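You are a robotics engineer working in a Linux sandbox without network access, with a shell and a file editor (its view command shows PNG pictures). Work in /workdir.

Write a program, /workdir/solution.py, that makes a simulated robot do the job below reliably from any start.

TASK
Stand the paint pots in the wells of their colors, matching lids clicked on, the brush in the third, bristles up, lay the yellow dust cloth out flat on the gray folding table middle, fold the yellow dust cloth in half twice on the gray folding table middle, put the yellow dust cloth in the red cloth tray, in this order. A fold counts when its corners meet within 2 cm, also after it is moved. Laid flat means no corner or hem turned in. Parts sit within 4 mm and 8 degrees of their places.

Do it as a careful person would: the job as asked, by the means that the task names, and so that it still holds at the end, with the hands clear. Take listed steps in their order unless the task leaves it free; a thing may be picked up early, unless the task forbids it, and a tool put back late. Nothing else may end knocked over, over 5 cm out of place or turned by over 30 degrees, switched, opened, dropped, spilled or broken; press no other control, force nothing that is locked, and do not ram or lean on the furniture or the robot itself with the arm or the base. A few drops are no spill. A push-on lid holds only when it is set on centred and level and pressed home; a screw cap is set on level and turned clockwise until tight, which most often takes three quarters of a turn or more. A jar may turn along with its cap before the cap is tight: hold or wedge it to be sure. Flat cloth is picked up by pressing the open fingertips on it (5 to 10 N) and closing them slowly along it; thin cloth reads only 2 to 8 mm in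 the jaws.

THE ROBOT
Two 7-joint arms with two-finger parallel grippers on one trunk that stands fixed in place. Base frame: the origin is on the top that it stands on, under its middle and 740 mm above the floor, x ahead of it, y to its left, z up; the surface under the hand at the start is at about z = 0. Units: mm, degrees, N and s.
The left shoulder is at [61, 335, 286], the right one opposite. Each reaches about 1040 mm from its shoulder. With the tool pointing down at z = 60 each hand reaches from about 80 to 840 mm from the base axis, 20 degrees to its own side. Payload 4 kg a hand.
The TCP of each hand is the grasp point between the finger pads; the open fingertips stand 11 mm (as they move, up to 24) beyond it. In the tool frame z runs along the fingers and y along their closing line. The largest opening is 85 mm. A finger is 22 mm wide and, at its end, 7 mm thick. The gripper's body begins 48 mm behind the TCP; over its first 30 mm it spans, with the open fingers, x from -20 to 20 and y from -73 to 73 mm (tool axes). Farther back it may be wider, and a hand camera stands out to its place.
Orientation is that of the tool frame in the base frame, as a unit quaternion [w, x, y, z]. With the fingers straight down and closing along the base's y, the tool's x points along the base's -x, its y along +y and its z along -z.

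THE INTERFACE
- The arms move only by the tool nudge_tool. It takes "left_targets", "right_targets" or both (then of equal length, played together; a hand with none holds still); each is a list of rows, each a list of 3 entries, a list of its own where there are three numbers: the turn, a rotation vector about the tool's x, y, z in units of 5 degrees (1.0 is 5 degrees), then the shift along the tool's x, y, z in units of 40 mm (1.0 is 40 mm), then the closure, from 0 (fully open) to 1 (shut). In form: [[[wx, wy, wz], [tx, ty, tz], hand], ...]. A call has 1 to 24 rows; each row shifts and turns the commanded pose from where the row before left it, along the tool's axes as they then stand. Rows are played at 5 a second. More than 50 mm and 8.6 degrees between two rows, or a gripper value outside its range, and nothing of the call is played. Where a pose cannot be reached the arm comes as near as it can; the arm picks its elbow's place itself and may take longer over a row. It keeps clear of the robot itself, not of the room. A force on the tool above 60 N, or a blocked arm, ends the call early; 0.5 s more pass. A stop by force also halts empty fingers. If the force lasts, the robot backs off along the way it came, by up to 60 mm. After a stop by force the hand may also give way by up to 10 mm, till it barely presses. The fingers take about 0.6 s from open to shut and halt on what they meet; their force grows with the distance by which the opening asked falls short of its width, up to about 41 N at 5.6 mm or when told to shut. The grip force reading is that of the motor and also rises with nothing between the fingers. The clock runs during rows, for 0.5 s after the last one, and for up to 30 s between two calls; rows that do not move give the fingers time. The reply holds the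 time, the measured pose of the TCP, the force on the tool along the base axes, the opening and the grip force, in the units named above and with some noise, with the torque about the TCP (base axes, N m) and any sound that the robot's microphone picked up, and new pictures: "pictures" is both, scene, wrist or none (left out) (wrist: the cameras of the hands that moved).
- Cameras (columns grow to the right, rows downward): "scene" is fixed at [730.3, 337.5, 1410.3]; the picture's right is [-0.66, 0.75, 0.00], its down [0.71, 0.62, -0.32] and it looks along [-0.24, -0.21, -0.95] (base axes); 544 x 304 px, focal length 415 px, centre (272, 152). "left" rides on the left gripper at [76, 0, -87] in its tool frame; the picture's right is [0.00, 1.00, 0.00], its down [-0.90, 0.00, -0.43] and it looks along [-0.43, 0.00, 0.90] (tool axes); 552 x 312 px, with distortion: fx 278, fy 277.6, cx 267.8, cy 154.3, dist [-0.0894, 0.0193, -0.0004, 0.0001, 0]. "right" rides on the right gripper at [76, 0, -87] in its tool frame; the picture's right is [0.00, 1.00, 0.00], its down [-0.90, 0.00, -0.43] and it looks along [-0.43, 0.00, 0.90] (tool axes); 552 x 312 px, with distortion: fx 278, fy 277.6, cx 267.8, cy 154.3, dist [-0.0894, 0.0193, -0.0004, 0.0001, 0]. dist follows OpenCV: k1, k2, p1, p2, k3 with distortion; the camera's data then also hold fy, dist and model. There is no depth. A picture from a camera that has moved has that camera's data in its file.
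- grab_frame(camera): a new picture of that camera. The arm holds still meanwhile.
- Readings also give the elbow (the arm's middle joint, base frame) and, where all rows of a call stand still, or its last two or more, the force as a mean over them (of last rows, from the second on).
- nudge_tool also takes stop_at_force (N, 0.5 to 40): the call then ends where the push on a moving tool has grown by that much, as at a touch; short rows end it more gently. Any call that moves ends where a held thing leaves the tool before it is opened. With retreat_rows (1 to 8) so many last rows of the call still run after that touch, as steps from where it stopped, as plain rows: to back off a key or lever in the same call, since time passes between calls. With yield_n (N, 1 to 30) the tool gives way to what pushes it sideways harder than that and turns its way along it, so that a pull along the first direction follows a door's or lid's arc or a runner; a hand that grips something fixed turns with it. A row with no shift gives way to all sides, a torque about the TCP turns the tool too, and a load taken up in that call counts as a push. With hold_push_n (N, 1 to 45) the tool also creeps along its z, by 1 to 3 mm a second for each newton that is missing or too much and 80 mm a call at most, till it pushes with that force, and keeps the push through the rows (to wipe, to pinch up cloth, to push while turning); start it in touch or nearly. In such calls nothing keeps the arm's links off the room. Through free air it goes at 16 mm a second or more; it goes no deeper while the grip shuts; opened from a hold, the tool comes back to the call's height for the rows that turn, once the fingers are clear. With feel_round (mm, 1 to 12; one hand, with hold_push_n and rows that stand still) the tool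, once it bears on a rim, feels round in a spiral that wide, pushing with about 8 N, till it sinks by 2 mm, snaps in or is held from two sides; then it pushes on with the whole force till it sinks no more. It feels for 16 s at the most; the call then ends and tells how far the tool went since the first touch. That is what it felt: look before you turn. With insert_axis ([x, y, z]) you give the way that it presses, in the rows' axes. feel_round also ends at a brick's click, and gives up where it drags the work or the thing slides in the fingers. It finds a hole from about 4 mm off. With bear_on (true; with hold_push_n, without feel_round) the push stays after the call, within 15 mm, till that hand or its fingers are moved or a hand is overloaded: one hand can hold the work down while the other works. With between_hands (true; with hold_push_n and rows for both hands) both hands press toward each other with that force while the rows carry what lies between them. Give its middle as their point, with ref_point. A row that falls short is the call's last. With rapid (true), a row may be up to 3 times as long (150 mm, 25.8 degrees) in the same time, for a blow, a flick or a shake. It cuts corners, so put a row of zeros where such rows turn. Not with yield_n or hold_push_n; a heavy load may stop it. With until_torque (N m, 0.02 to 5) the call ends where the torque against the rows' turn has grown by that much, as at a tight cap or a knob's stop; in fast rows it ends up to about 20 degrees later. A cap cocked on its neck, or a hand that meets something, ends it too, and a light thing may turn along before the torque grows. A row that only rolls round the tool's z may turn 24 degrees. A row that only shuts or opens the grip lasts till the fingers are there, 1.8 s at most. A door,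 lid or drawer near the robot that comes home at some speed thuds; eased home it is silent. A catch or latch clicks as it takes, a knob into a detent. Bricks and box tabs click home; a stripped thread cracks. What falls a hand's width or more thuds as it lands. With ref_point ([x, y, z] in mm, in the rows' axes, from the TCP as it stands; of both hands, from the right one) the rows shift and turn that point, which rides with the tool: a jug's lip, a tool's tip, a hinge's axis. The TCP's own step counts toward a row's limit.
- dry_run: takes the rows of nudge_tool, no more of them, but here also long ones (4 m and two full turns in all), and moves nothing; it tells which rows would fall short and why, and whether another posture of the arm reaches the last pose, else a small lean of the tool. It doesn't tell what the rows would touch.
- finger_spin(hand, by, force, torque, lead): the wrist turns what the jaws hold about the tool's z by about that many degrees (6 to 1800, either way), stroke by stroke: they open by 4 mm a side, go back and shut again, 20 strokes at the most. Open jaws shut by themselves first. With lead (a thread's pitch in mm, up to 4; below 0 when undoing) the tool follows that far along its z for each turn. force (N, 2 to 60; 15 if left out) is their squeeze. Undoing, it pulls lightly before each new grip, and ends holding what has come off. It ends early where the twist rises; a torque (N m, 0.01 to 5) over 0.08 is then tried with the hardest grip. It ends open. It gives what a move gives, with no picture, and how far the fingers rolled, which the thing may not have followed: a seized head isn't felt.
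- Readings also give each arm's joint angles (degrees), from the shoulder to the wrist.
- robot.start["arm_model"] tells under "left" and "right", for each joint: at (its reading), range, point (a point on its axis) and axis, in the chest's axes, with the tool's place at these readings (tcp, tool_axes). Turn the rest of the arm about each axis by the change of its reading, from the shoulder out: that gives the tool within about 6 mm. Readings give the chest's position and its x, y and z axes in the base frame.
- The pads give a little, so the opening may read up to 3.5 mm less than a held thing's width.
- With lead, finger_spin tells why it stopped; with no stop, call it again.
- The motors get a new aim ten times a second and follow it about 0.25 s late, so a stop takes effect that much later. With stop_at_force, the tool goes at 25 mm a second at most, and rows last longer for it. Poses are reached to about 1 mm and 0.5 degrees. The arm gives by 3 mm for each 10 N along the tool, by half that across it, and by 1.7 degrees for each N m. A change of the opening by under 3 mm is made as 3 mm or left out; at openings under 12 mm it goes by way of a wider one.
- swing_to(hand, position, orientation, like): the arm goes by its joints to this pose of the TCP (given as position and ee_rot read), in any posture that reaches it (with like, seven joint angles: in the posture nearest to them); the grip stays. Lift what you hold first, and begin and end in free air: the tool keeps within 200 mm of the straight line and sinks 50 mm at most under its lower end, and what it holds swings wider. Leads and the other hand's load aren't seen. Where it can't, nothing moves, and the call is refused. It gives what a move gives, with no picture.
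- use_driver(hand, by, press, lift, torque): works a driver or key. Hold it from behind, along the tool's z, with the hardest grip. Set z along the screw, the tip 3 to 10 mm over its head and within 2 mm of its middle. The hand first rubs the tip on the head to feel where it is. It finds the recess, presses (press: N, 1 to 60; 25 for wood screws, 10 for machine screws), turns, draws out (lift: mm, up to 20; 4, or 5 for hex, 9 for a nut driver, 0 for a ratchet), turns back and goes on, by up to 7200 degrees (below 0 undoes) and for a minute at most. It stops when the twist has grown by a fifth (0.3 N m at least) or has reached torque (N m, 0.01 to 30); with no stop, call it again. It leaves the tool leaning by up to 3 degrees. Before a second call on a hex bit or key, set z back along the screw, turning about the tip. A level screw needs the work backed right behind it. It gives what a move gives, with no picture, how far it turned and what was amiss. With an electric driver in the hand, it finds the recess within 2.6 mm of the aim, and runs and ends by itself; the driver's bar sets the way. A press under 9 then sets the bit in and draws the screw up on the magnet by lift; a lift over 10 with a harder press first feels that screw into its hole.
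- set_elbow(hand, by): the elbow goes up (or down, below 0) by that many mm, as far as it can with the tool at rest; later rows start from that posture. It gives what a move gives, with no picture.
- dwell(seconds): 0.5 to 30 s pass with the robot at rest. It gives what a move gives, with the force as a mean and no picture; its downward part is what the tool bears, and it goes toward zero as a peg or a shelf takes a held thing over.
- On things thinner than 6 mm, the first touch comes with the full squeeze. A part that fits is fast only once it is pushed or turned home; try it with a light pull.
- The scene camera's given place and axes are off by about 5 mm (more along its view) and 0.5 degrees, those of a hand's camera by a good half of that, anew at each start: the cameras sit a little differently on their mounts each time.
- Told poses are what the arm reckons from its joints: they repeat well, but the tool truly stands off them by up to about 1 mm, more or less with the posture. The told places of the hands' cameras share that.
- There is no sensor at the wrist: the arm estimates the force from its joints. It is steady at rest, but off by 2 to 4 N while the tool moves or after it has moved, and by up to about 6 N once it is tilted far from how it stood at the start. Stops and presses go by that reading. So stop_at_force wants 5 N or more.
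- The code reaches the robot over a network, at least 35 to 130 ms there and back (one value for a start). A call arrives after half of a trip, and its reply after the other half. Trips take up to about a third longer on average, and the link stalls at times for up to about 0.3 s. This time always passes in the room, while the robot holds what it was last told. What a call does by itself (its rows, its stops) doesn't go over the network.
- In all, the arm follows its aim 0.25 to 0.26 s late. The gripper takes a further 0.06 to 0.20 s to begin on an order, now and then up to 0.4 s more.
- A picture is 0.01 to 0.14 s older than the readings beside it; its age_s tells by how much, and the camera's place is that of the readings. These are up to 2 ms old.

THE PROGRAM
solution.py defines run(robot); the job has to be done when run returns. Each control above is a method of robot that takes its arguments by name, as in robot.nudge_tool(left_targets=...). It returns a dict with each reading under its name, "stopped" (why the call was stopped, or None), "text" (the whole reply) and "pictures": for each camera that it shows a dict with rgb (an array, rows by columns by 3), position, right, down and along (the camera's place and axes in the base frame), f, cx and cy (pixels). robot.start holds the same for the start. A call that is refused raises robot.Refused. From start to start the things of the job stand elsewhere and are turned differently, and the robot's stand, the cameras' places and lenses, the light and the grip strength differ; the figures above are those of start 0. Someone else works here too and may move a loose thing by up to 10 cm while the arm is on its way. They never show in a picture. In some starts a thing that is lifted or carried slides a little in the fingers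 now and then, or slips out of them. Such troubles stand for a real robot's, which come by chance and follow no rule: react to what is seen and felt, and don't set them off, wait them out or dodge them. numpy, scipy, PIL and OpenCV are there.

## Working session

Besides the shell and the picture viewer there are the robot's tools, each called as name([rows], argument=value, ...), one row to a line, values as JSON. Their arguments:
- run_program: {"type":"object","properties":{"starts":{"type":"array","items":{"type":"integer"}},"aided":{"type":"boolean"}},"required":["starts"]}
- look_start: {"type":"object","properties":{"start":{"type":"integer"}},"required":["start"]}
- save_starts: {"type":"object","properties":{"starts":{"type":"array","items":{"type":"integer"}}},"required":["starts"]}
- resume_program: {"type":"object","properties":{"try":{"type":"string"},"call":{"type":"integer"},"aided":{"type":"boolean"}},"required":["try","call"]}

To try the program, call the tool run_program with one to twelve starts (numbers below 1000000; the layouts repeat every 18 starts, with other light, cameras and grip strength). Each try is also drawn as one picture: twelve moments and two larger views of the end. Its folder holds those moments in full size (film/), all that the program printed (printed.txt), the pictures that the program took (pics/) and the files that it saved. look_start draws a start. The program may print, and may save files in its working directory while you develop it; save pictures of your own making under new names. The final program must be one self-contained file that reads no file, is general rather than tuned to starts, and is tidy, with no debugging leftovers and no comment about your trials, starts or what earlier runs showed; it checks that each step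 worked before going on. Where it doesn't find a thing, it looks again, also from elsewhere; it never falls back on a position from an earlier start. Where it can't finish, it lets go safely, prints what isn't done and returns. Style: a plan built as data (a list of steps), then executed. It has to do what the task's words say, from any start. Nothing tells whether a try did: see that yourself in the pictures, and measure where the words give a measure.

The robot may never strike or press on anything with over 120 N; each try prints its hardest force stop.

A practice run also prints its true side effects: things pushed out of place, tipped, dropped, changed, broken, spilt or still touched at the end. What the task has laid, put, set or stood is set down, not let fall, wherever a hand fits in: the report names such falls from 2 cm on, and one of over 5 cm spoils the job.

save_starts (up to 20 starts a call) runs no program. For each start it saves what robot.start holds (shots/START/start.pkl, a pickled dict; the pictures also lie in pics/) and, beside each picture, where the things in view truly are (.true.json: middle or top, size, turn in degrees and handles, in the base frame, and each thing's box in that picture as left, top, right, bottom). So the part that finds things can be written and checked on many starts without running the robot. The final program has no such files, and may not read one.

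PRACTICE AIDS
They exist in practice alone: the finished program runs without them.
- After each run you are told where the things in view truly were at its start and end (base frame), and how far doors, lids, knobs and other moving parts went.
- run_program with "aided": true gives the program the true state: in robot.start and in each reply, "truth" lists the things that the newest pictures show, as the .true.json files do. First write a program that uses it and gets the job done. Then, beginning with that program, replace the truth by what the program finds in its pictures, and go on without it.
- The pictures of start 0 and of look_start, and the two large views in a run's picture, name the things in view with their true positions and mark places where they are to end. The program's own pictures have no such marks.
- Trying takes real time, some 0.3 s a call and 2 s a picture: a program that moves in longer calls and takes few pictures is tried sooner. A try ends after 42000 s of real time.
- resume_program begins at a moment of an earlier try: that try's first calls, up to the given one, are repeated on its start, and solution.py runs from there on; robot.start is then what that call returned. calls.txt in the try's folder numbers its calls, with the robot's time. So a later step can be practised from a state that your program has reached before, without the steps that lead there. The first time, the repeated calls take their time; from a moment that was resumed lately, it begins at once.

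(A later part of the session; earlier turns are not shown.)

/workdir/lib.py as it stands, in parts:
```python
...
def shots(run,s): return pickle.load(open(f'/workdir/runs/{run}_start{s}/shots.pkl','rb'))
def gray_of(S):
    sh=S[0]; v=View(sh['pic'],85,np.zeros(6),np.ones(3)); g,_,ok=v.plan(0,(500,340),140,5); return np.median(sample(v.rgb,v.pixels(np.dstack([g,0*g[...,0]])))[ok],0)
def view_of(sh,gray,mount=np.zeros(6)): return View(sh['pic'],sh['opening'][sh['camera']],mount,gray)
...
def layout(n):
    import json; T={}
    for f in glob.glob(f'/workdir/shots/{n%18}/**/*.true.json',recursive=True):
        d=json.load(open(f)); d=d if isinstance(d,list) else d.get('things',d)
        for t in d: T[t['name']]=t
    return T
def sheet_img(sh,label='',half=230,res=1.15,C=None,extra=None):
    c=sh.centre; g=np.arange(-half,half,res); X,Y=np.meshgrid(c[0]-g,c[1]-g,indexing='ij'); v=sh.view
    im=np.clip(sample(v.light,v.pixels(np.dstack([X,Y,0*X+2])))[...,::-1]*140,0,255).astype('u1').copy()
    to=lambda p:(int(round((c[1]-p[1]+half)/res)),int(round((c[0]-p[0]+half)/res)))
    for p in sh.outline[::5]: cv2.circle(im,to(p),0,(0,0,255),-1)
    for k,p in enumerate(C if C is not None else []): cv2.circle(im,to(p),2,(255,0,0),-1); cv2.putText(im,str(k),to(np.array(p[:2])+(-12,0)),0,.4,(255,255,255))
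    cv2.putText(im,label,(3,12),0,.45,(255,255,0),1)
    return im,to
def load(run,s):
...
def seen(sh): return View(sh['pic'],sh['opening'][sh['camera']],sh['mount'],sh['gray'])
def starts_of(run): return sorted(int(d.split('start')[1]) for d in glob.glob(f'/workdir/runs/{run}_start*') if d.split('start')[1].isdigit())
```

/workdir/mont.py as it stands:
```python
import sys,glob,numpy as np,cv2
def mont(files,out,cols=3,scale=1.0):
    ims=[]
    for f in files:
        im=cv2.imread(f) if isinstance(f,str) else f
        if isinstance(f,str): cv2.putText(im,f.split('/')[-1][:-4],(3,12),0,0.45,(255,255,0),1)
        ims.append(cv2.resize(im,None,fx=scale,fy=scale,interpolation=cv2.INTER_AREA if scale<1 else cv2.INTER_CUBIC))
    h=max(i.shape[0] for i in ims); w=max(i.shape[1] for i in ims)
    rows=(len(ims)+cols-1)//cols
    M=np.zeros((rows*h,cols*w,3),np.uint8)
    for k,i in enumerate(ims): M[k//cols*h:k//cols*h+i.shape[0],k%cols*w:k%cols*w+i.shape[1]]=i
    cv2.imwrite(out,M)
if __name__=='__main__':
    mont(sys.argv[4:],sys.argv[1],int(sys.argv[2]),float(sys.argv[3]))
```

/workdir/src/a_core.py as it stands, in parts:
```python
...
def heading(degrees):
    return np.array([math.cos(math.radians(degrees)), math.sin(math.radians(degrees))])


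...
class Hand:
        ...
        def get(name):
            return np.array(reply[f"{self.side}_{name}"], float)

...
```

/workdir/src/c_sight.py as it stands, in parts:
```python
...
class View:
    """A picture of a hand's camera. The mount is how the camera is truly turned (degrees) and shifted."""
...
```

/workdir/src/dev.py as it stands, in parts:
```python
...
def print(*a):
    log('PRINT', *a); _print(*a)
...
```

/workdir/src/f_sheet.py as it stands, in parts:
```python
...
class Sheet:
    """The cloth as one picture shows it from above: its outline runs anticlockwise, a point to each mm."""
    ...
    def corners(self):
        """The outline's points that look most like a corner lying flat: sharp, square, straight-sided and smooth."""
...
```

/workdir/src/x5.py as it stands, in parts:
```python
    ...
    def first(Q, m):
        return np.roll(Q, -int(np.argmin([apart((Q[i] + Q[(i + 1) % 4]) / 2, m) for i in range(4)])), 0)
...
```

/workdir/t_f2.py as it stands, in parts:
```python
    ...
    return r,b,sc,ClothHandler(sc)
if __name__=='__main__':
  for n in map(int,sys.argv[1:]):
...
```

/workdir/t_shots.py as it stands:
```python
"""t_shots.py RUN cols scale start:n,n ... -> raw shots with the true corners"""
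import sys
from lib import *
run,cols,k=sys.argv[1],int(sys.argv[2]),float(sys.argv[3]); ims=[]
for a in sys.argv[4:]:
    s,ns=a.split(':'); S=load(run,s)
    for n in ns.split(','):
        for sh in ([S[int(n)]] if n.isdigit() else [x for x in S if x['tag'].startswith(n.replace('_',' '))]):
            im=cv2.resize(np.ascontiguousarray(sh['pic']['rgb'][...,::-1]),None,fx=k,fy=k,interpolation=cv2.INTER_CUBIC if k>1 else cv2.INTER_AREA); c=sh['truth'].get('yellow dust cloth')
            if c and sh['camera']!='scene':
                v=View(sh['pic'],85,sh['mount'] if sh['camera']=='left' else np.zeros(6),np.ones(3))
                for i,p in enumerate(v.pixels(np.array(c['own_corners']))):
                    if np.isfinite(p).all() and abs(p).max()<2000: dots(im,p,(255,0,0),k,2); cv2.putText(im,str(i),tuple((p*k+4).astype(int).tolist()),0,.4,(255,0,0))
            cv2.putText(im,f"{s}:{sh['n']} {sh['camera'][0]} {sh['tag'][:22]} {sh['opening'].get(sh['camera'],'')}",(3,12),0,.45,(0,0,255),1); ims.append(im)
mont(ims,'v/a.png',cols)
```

View /workdir/v/a.png

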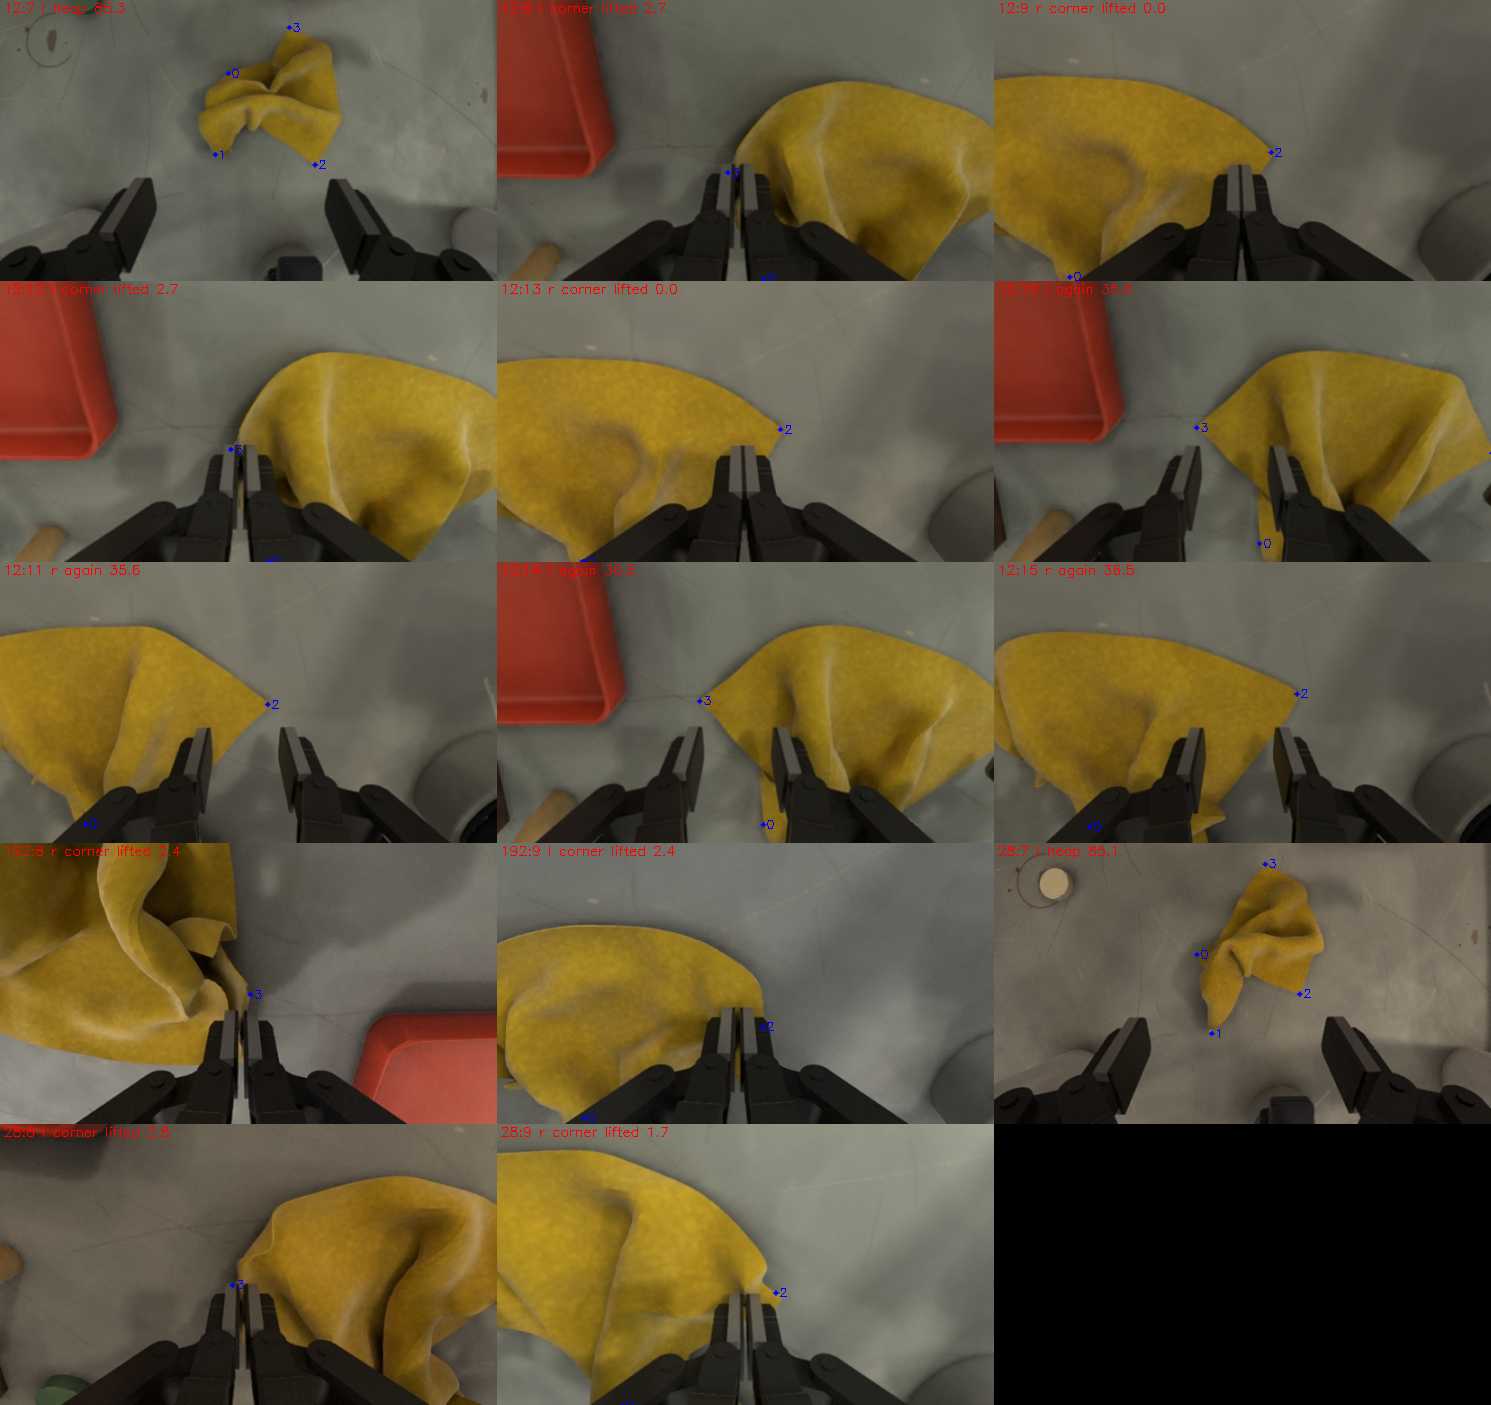

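```bash
cd /workdir && for s in 120 192; do echo "== $s"; grep ^RES runs/016_start$s/log.txt | grep -v 'RES corner [23]' | cut -c5-220 | tail -n +8; done; python3 t_shots.py 016 4 0.68 120:unpinched,patted,flat,half 192:unpinched,patted,flat,half,shut,quarter
```

```text
== 120
flaws [-11.9  -3.5   2.3   4.6] 11.624401614204373
grip1 [2.9, 2.4]
fold1 skew -2 course -90 low (3, 2) low-top (ahead,left) [[6.0, 2.0], [5.0, 5.0]] z [16.  3.  1. 14.] top 16.0
try 0 g shut [6.8, 3.3] top 25.0 moved(top,low) [24, -18, 10, -2] | lifted [2.9, 3.3] [34, -24, 14, -2] t 20
undone 01:253 23:276 03:27 12:6 top 18.0
try 1 b shut [14.3, 8.4] top 36.0 moved(top,low) [35, -34, 35, -36] | lifted [13.6, 4.4] [44, -30, 44, -35] t 20
undone 01:248 23:266 03:27 12:2 top 25.0
try 2 e shut [13.6, 3.5] top 52.0 moved(top,low) [52, -51, 50, -46] | lifted [12.8, 3.5] [44, -49, 47, -47] t 20
undone 01:227 23:244 03:24 12:3 top 37.0
try 3 a shut [10.3, 3.3] top 41.0 moved(top,low) [20, -20, 20, -20] | lifted [4.0, 3.3] [34, -23, 35, -24] t 12
fold2 a [4.0, 3.3] spread 59 ahead [ 33. -22. -25.  13.] left [ 19.   5.   6. -30.] z [1. 3. 1. 1.] top 21.0 flaws [5.5 7.6 5.8 9.8] 3.8976797147076017
== 192
grip1 [2.8, 2.8]
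fold1 skew 0 course -90 low (3, 2) low-top (ahead,left) [[5.0, -10.0], [10.0, -4.0]] z [16.  2.  1.  7.] top 18.0
try 0 d shut [4.0, 3.6] top 24.0 moved(top,low) [22, -34, 20, -24] | lifted [4.0, 3.6] [26, -43, 24, -31] t 23
undone 01:264 23:266 03:12 12:14 top 17.0
try 1 g shut [2.8, 3.2] top 25.0 moved(top,low) [20, -12, 7, -3] | lifted [2.8, 3.2] [23, -17, 9, -8] t 25
undone 01:268 23:268 03:10 12:7 top 16.0
try 2 b shut [4.4, 3.6] top 36.0 moved(top,low) [37, -39, 34, -33] | lifted [3.6, 3.2] [41, -52, 39, -38] t 13
undone 01:259 23:256 03:11 12:7 top 18.0
try 3 a shut [6.0, 4.0] top 24.0 moved(top,low) [14, -13, 12, -13] | lifted [6.0, 4.0] [22, -19, 20, -20] t 15
fold2 a [6.0, 4.0] spread 17 ahead [ 4. -1. -4.  0.] left [ -3.   6.   6. -10.] z [1. 5. 2. 6.] top 18.0 flaws [19.6  9.8  7.  10.2] 17.855246324124742
```

View /workdir/v/a.png

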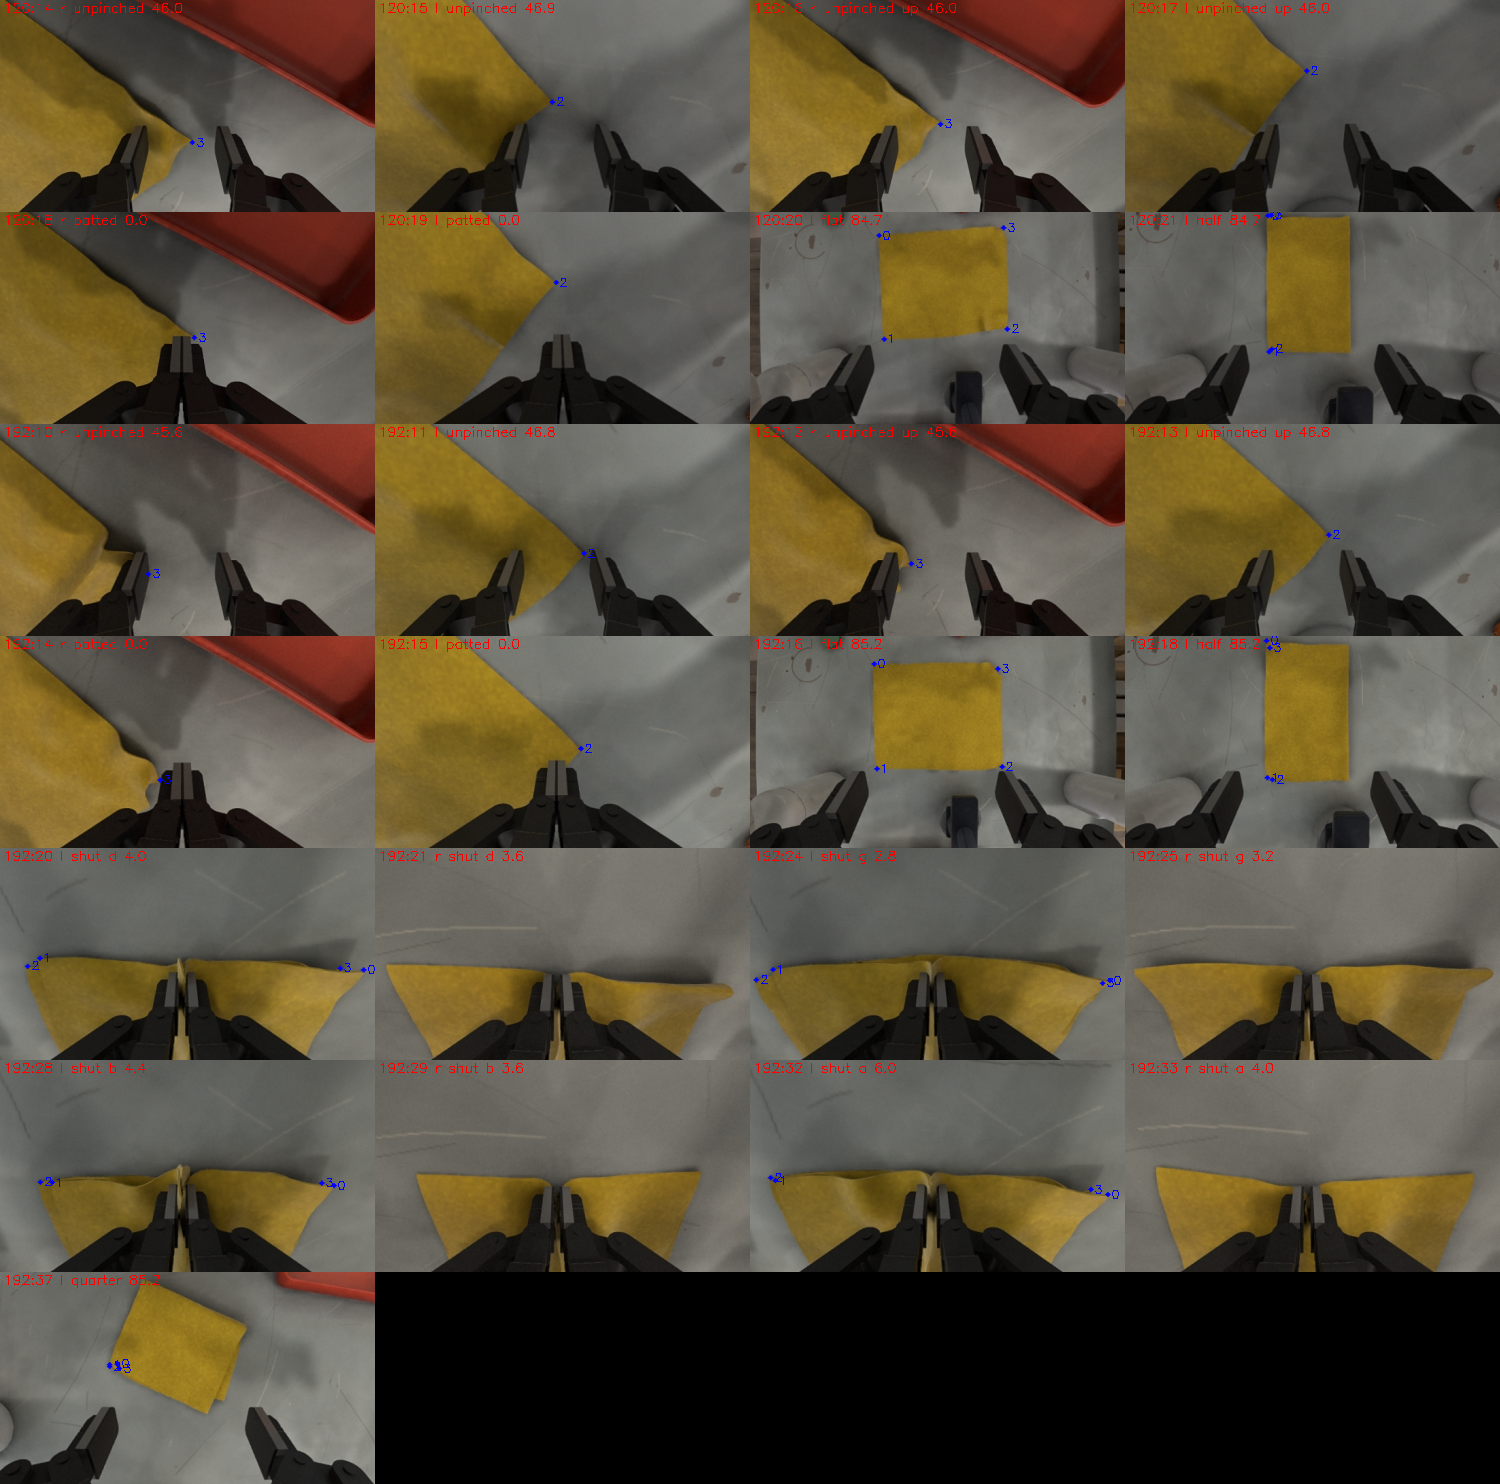

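```bash
cd /workdir
cat > t_data.py <<'EOF'
"""collects all top views of the cloth with truth -> data.pk"""
import pickle
from lib import *
out=[]
for run in ('015','016'):
    for s in starts_of(run):
        for sh in load(run,s):
            c=sh['truth'].get('yellow dust cloth')
            if c and (sh['tag'].startswith('see<lay_flat') or sh['tag'] in('heap','flat')) and not (run=='016' and sh['tag']=='heap' and s not in (12,28)):
                out.append((f"{run}/{s}:{sh['n']}",seen(sh),c))
for s in starts_of('005'):
    S=shots('005',s); g=gray_of(S)
    for sh in S:
        if sh['tag']=='top':
            T=sh['truth'] if isinstance(sh['truth'],dict) else {t['name']:t for t in sh['truth']}
            out.append((f"005/{s}",view_of(sh,g),T['yellow dust cloth'])); break
D=[]
for name,v,c in out:
    try: sh=Sheet(v,np.array(c['centre'][:2] if 'centre' in c else np.mean(c['own_corners'],0)[:2]))
    except Trouble: continue
    if sh.whole: D.append((name,v,c))
pickle.dump([(n,v.__dict__,c) for n,v,c in D],open('data.pk','wb')); print(len(out),len(D),[ (n,c['lies_open']) for n,v,c in D])
EOF
python3 t_data.py; sed -n 1,75p src/c_sight.py
```

```text
26 21 [('016/12:7', 0.34), ('016/12:22', 0.38), ('016/28:7', 0.32), ('016/46:22', 0.37), ('016/84:22', 0.37), ('016/120:20', 0.97), ('016/138:22', 0.37), ('016/156:22', 0.37), ('016/210:22', 0.38), ('005/0', 0.33), ('005/1', 0.32), ('005/3', 0.32), ('005/4', 0.31), ('005/5', 0.26), ('005/6', 0.28), ('005/7', 0.29), ('005/10', 0.32), ('005/11', 0.33), ('005/12', 0.34), ('005/15', 0.29), ('005/16', 0.3)]


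# ---------------------------------------------------------------- pictures
# A colour is three logarithms, taken against the table's own gray: brightness, red over green, blue over green.

PALETTE = {name: (np.array(mean), np.array(spread)) for name, (mean, spread) in {
    "table": ((-0.05, 0.0, 0.0), (0.4, 0.04, 0.04)),
    "white": ((0.2, 0.02, -0.02), (0.4, 0.06, 0.06)),
    "green": ((-0.35, -0.26, -0.22), (0.5, 0.09, 0.1)),
    "cream": ((0.25, 0.08, -0.15), (0.4, 0.05, 0.06)),
    "wood": ((-0.68, 0.31, -0.21), (0.35, 0.1, 0.09)),
    "handle": ((-0.15, 0.26, -0.48), (0.4, 0.09, 0.15)),
    "bristles": ((-0.85, 0.18, -0.18), (0.4, 0.07, 0.08)),
    "red": ((-0.6, 0.98, -0.25), (0.6, 0.28, 0.2)),
    "yellow": ((-0.4, 0.24, -1.3), (1.0, 0.12, 0.38))}.items()}


def likeness(colours, name):
    mean, spread = PALETTE[name]
    return np.exp(-0.25 * ((((colours - mean) / spread) ** 2).sum(-1)) ** 1.5 / 2)


def sample(image, pixels):
    """The picture's values at these columns and rows."""
    count = pixels.size // 2
    table = np.resize(np.float32(pixels), (count // 256 + 1, 256, 2))
    values = cv2.remap(image, table, None, cv2.INTER_LINEAR, borderMode=cv2.BORDER_CONSTANT)
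    return values.reshape((-1,) + image.shape[2:])[:count].reshape(pixels.shape[:-1] + image.shape[2:])


class View:
    """A picture of a hand's camera. The mount is how the camera is truly turned (degrees) and shifted."""

    def __init__(self, picture, opening, mount, gray):
        self.told_place = np.array(picture["position"], float)
        self.told_axes = Rotation.from_matrix(np.array([picture[axis] for axis in ("right", "down", "along")]).T).as_matrix()
        self.focal = np.array([picture["f"], picture.get("fy", picture["f"])])
        self.centre = np.array([picture["cx"], picture["cy"]])
        self.dist = np.array(picture.get("dist", np.zeros(5)), float)
        self.rgb = cv2.GaussianBlur(picture["rgb"].astype(np.float32), (0, 0), 0.7)
        self.mount(mount)
        self.balance(gray)
        self.clear = self.past_fingers(opening)

    def mount(self, mount):
        self.axes = self.told_axes @ Rotation.from_rotvec(mount[:3], degrees=True).as_matrix()
        self.place = self.told_place + self.told_axes @ mount[3:]

    def balance(self, gray):
        self.light = self.rgb / np.float32(gray)
        logs = np.log(self.light + 0.02)
        self.colours = np.dstack([logs[..., 1], logs[..., 0] - logs[..., 1], logs[..., 2] - logs[..., 1]])

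    def past_fingers(self, opening):
        """1 where neither the picture's border nor the camera's own hand is in the way."""
        clear = np.zeros(self.rgb.shape[:2], np.uint8)
        clear[2:-2, 2:-2] = 1
        tip, half = tip_reach(opening), opening / 2
        c, s = heading(CAMERA_TILT)
        boxes = (((14, half - 2.5, half + 11, tip + 3), (14, half - 2.5, half + 11, tip - 40)),
                 ((15, half + 4, half + 17, tip - 9), (17, half + 2, half + 22, tip - 42)),
                 ((19, half + 1, half + 23, tip - 42), (23, 0, half / 2 + 50, -70)))
        for side, box in itertools.product((-1, 1), boxes):
            points = np.array([(sign * x, side * y, z) for x, *ys, z in box for y in ys for sign in (-1, 1)])
            local = (points - CAMERA_PLACE) @ np.array([[0, 1, 0], [-c, 0, -s], [-s, 0, c]]).T
            cv2.fillConvexPoly(clear, cv2.convexHull(self.lens(local, 3.0).round().astype(np.int32)), 0)
        return clear.astype(np.float32)

    def lens(self, local, widest=1.7):
        k1, k2, p1, p2, k3 = self.dist
        flat = local[..., :2] / np.maximum(local[..., 2:], 1.0)
        x, y = flat[..., 0], flat[..., 1]
        r2 = np.minimum(x * x + y * y, widest)
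        gain = 1 + r2 * (k1 + r2 * (k2 + r2 * k3))
        bent = np.stack([x * gain + 2 * p1 * x * y + p2 * (r2 + 2 * x * x),
```

```bash
cd /workdir && grep -h ^SHOT runs/015_start*/log.txt | awk '{print $3}' | sort | uniq -c | sort -rn | head -20; cat src/dev2.py | head -30
```

```text
    191 still_there<pick<fit_in
    134 look<see<g
     62 sight<insert<fit_in
     60 sits<fit_in<execute
     48 look<calibrate<survey
     36 look<survey<execute
     32 pat
     27 look<lay_flat<execute
     12 in
      5 look<seek<recover
      1 look<stow<execute
class Cap(BaseException): pass
_run, _take = run, Body.take
def _capped(self, reply):
    r = _take(self, reply)
    if reply['clock'] > CAP: raise Cap()
    return r
Body.take = _capped
def cloth_line(tag):
    c = SHOTS[-1]['truth'].get('yellow dust cloth')
    if not c: return f'{tag} no truth'
    C = np.array(c['own_corners']); d = lambda i, j: int(round(np.linalg.norm(C[i] - C[j])))
    return f"{tag} n{len(SHOTS) - 1} open {c['lies_open']} top {c['top_z']:.0f} z {C[:, 2].astype(int).tolist()} 03:{d(0, 3)} 12:{d(1, 2)} 01:{d(0, 1)} 23:{d(2, 3)} 02:{d(0, 2)} 13:{d(1, 3)}"
def watch(cls, name, shoot=None, show=None):
    f = getattr(cls, name)
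    def g(self, *a, **k):
        r = f(self, *a, **k)
        for cam in shoot or ():
            self.body.robot.tag = name; self.body.robot.grab_frame(camera=cam)
        log('EV', round(self.body.reply['clock']), name, show(self, r, *a) if show else '', cloth_line('|') if shoot or name == 'see' else '')
        return r
    setattr(cls, name, g)
def _sheet(self, s, *a):
    size = CLOTH if s.area > 60000 or a[0] > 400 else HALF if s.area > 32000 else QUARTER; l, w = s.flaws(size)
    return f"{'' if s.whole else 'PART '}share {s.area / np.prod(size):.2f} sides {l.round().astype(int).tolist()} worst {w:.0f} rough {s.roughness(s.inside(7)):.1f}"
def _plan(self, p, hold):
    c = last('yellow dust cloth'); C = np.array(c['own_corners'])[:, :2] if c else np.zeros((4, 2))
    at = [f'{np.argmin(d)}@{d.min():.0f}' for g in hold.grips for d in [np.linalg.norm(C - g.xy, axis=1)]]
    return f"{at} span {hold.span:.0f} " + (f"cost {p[0]:.0f} at {p[3].mean(0).round().astype(int).tolist()} course {bearing(p[3][0] - p[3][3]):.0f}" if p else 'none')
watch(ClothWork, 'see', show=_sheet)
watch(ClothHandler, 'plan', show=_plan)
```

```bash
cd /workdir && sed -i "s/sh\['tag'\].startswith('see<lay_flat')/sh['tag'].startswith('look<see')/" t_data.py && python3 t_data.py | cut -c1-1500 && cat > t_corn.py <<'EOF'
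import pickle,sys
from lib import *
def data():
    out=[]
    for n,d,c in pickle.load(open('data.pk','rb')):
        v=View.__new__(View); v.__dict__=d; C=np.array(c['own_corners'])
        s=Sheet(v,np.array(c['centre'][:2]) if 'centre' in c else C.mean(0)[:2]); s.view=v; out.append((n,s,C,c))
    return out
if __name__=='__main__':
    D=[d for d in data() if d[3]['lies_open']<0.9 and not d[1].folded]; print(len(D)); ims=[]; last=None; keep=[]
    for d in D:
        if last is None or abs(d[2]-last).max()>25: keep.append(d)
        last=d[2]
    a,b=int(sys.argv[1]),int(sys.argv[2]); print(len(keep))
    for n,s,C,c in keep[a:b]:
        im,to=sheet_img(s,f"{n} {c['lies_open']}",half=240,res=1.6,C=C)
        for k in s.corners()[:7]:
            cv2.putText(im,f'{k.trust*100:.0f}',to(k.xy-heading(k.inward)*22+(-6,12)),0,.4,(0,255,0),1); cv2.circle(im,to(k.xy),4,(0,255,0),1)
        ims.append(im)
    mont(ims,'v/a.png',6)
EOF
python3 t_corn.py 0 30
```

```text
174 143 [('015/0:41', 0.33), ('015/0:42', 0.41), ('015/0:44', 0.17), ('015/0:46', 0.34), ('015/0:47', 0.34), ('015/0:48', 0.42), ('015/0:49', 0.36), ('015/0:50', 0.32), ('015/1:34', 0.32), ('015/1:35', 0.71), ('015/1:36', 0.41), ('015/1:38', 0.87), ('015/1:39', 0.89), ('015/1:40', 0.48), ('015/1:41', 0.53), ('015/1:42', 0.38), ('015/1:44', 0.91), ('015/1:45', 0.95), ('015/2:33', 0.36), ('015/2:34', 0.95), ('015/2:35', 0.99), ('015/2:38', 1.0), ('015/2:39', 0.5), ('015/2:42', 0.49), ('015/2:45', 0.52), ('015/2:48', 0.52), ('015/2:50', 0.52), ('015/3:33', 0.32), ('015/3:34', 0.78), ('015/3:35', 0.99), ('015/3:38', 1.0), ('015/3:39', 0.51), ('015/3:42', 0.5), ('015/3:45', 0.51), ('015/3:47', 0.51), ('015/3:48', 0.41), ('015/3:51', 0.17), ('015/4:38', 0.31), ('015/4:40', 0.38), ('015/4:41', 0.4), ('015/4:43', 0.4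), ('015/4:45', 0.4), ('015/4:47', 0.4), ('015/4:49', 0.4), ('015/4:51', 0.4), ('015/5:33', 0.26), ('015/5:37', 0.33), ('015/5:38', 0.33), ('015/5:39', 0.33), ('015/5:40', 0.42), ('015/5:42', 0.21), ('015/5:44', 0.17), ('015/5:45', 0.37), ('015/7:36', 0.29), ('015/7:37', 0.53), ('015/7:38', 0.53), ('015/7:40', 0.52), ('015/7:41', 0.51), ('015/7:42', 0.5), ('015/7:44', 0.5), ('015/7:45', 0.3), ('015/7:47', 0.39), ('015/8:34', 0.28), ('015/8:36', 0.99), ('015/8:40', 1.0), ('015/8:41', 0.52), ('015/8:44', 0.52), ('015/8:51', 0.26), ('015/8:54', 0.28), ('015/8:57', 0.26), ('015/8:59', 0.26), ('015/8:67', 0.27), ('015/9:34', 0.32), ('015/9:35', 0.51), ('015/9:36', 0.98), ('015
100
81
```

View /workdir/v/a.png

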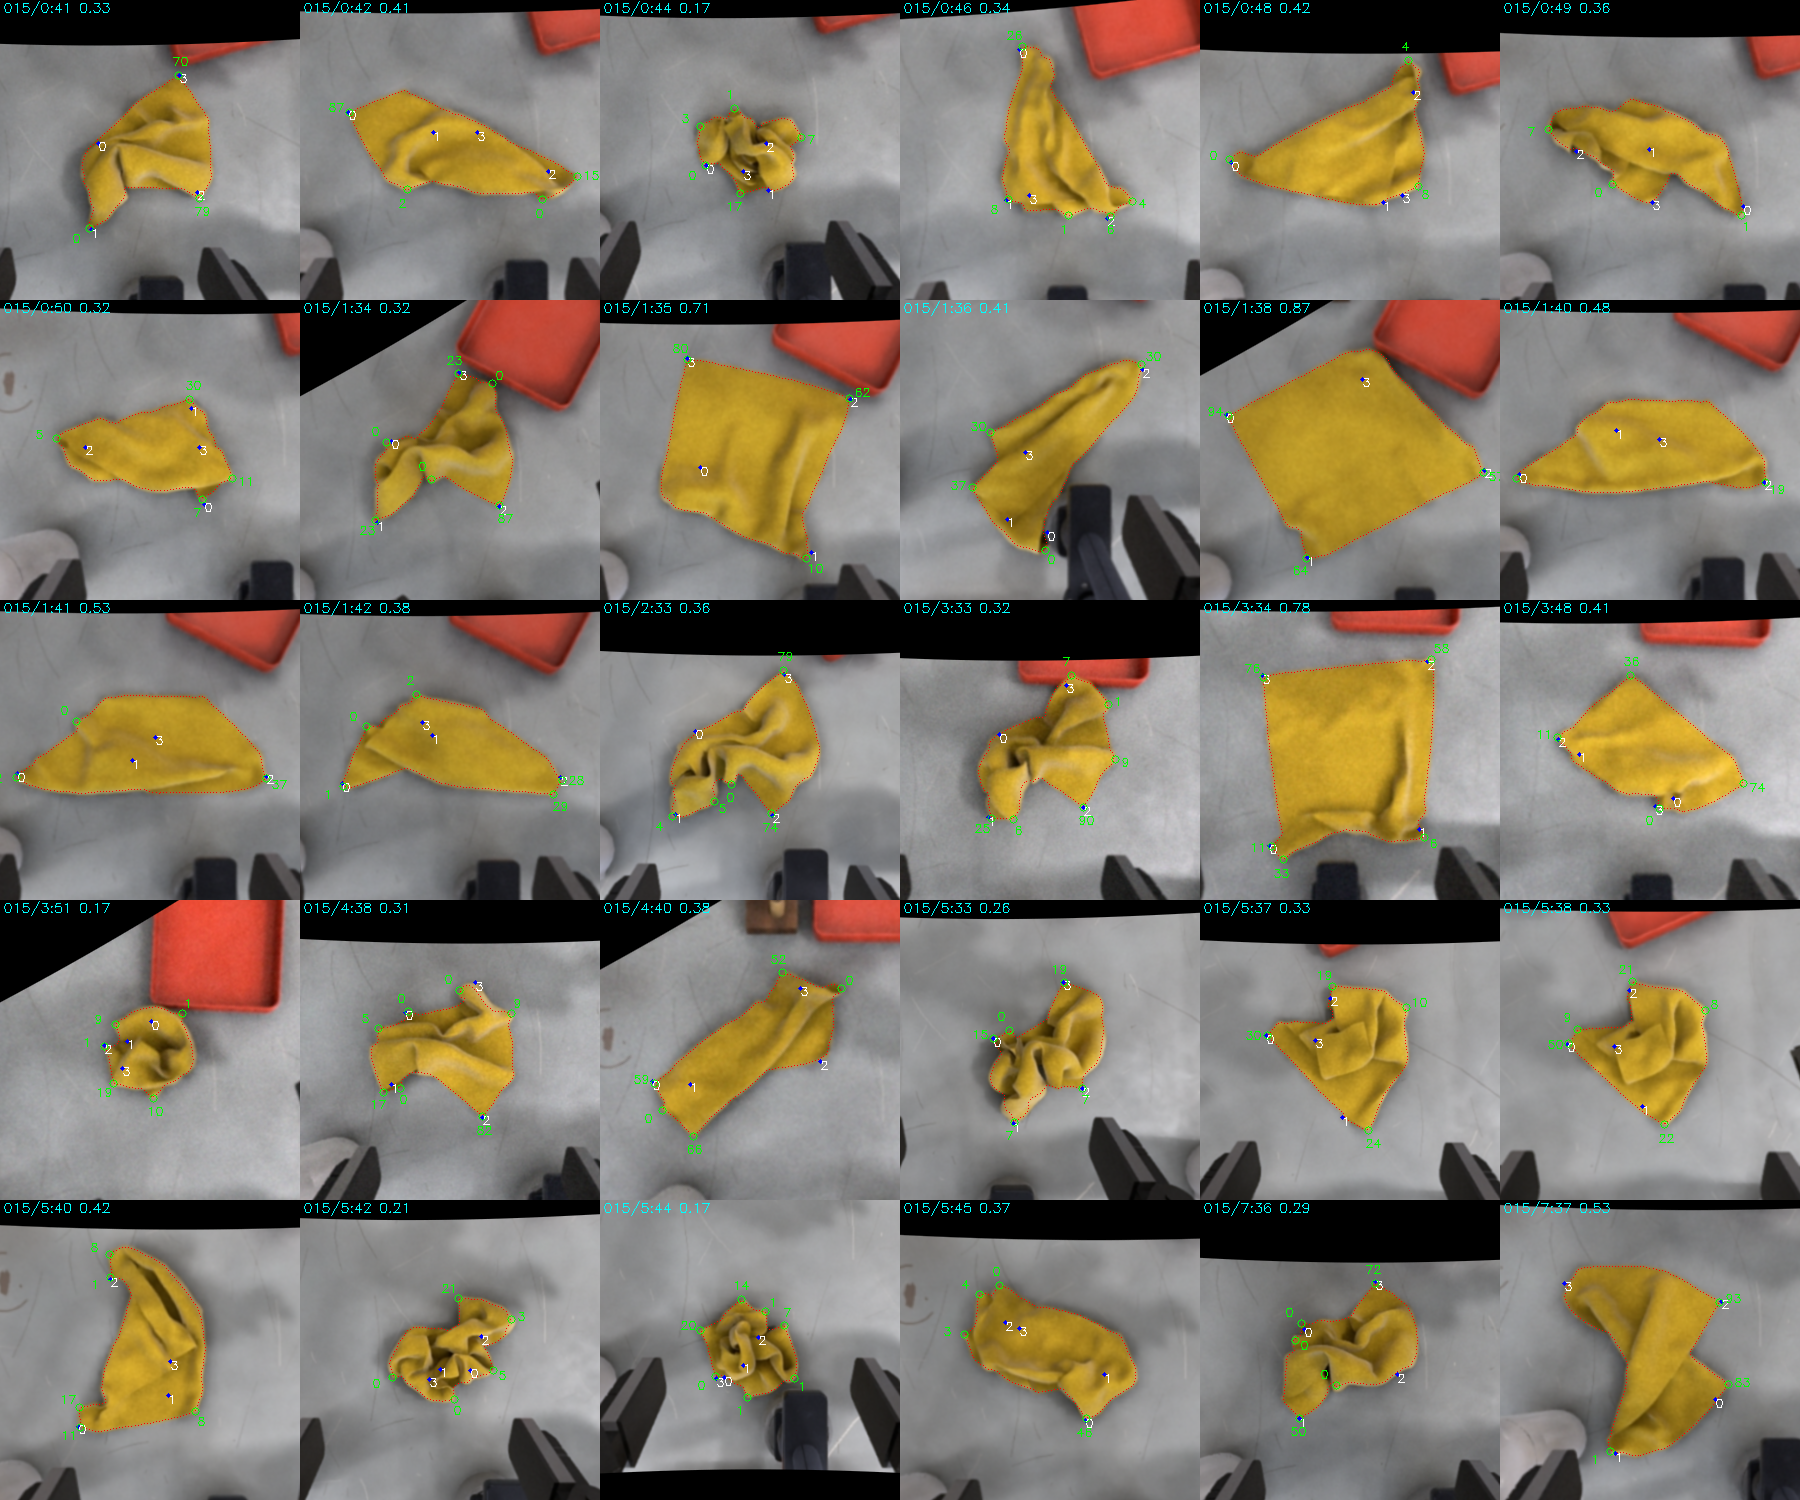

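```bash
cd /workdir && cat > t_first.py <<'EOF'
from t_corn import *
D=data(); first={}
for d in D:
    run,rest=d[0].split('/'); s=int(rest.split(':')[0])
    if abs(np.array(layout(s)['yellow dust cloth']['own_corners'])-d[2]).max()<12: first.setdefault(s%18,[]).append(d)
if __name__=='__main__':
    ims=[]
    for L in sorted(first):
        n,s,C,c=first[L][0]
        im,to=sheet_img(s,f"{L} {n}",half=175,res=1.0,C=C)
        for k in s.corners()[:7]:
            cv2.putText(im,f'{k.trust*100:.0f}',to(k.xy-heading(k.inward)*14+(-6,8)),0,.45,(0,255,0),1); cv2.circle(im,to(k.xy),4,(0,255,0),1)
        ims.append(im)
    mont(ims,'v/a.png',5); print(sorted(first))
EOF
python3 t_first.py
```

```text
[0, 1, 2, 3, 4, 5, 6, 7, 8, 9, 10, 11, 12, 13, 15, 16]
```

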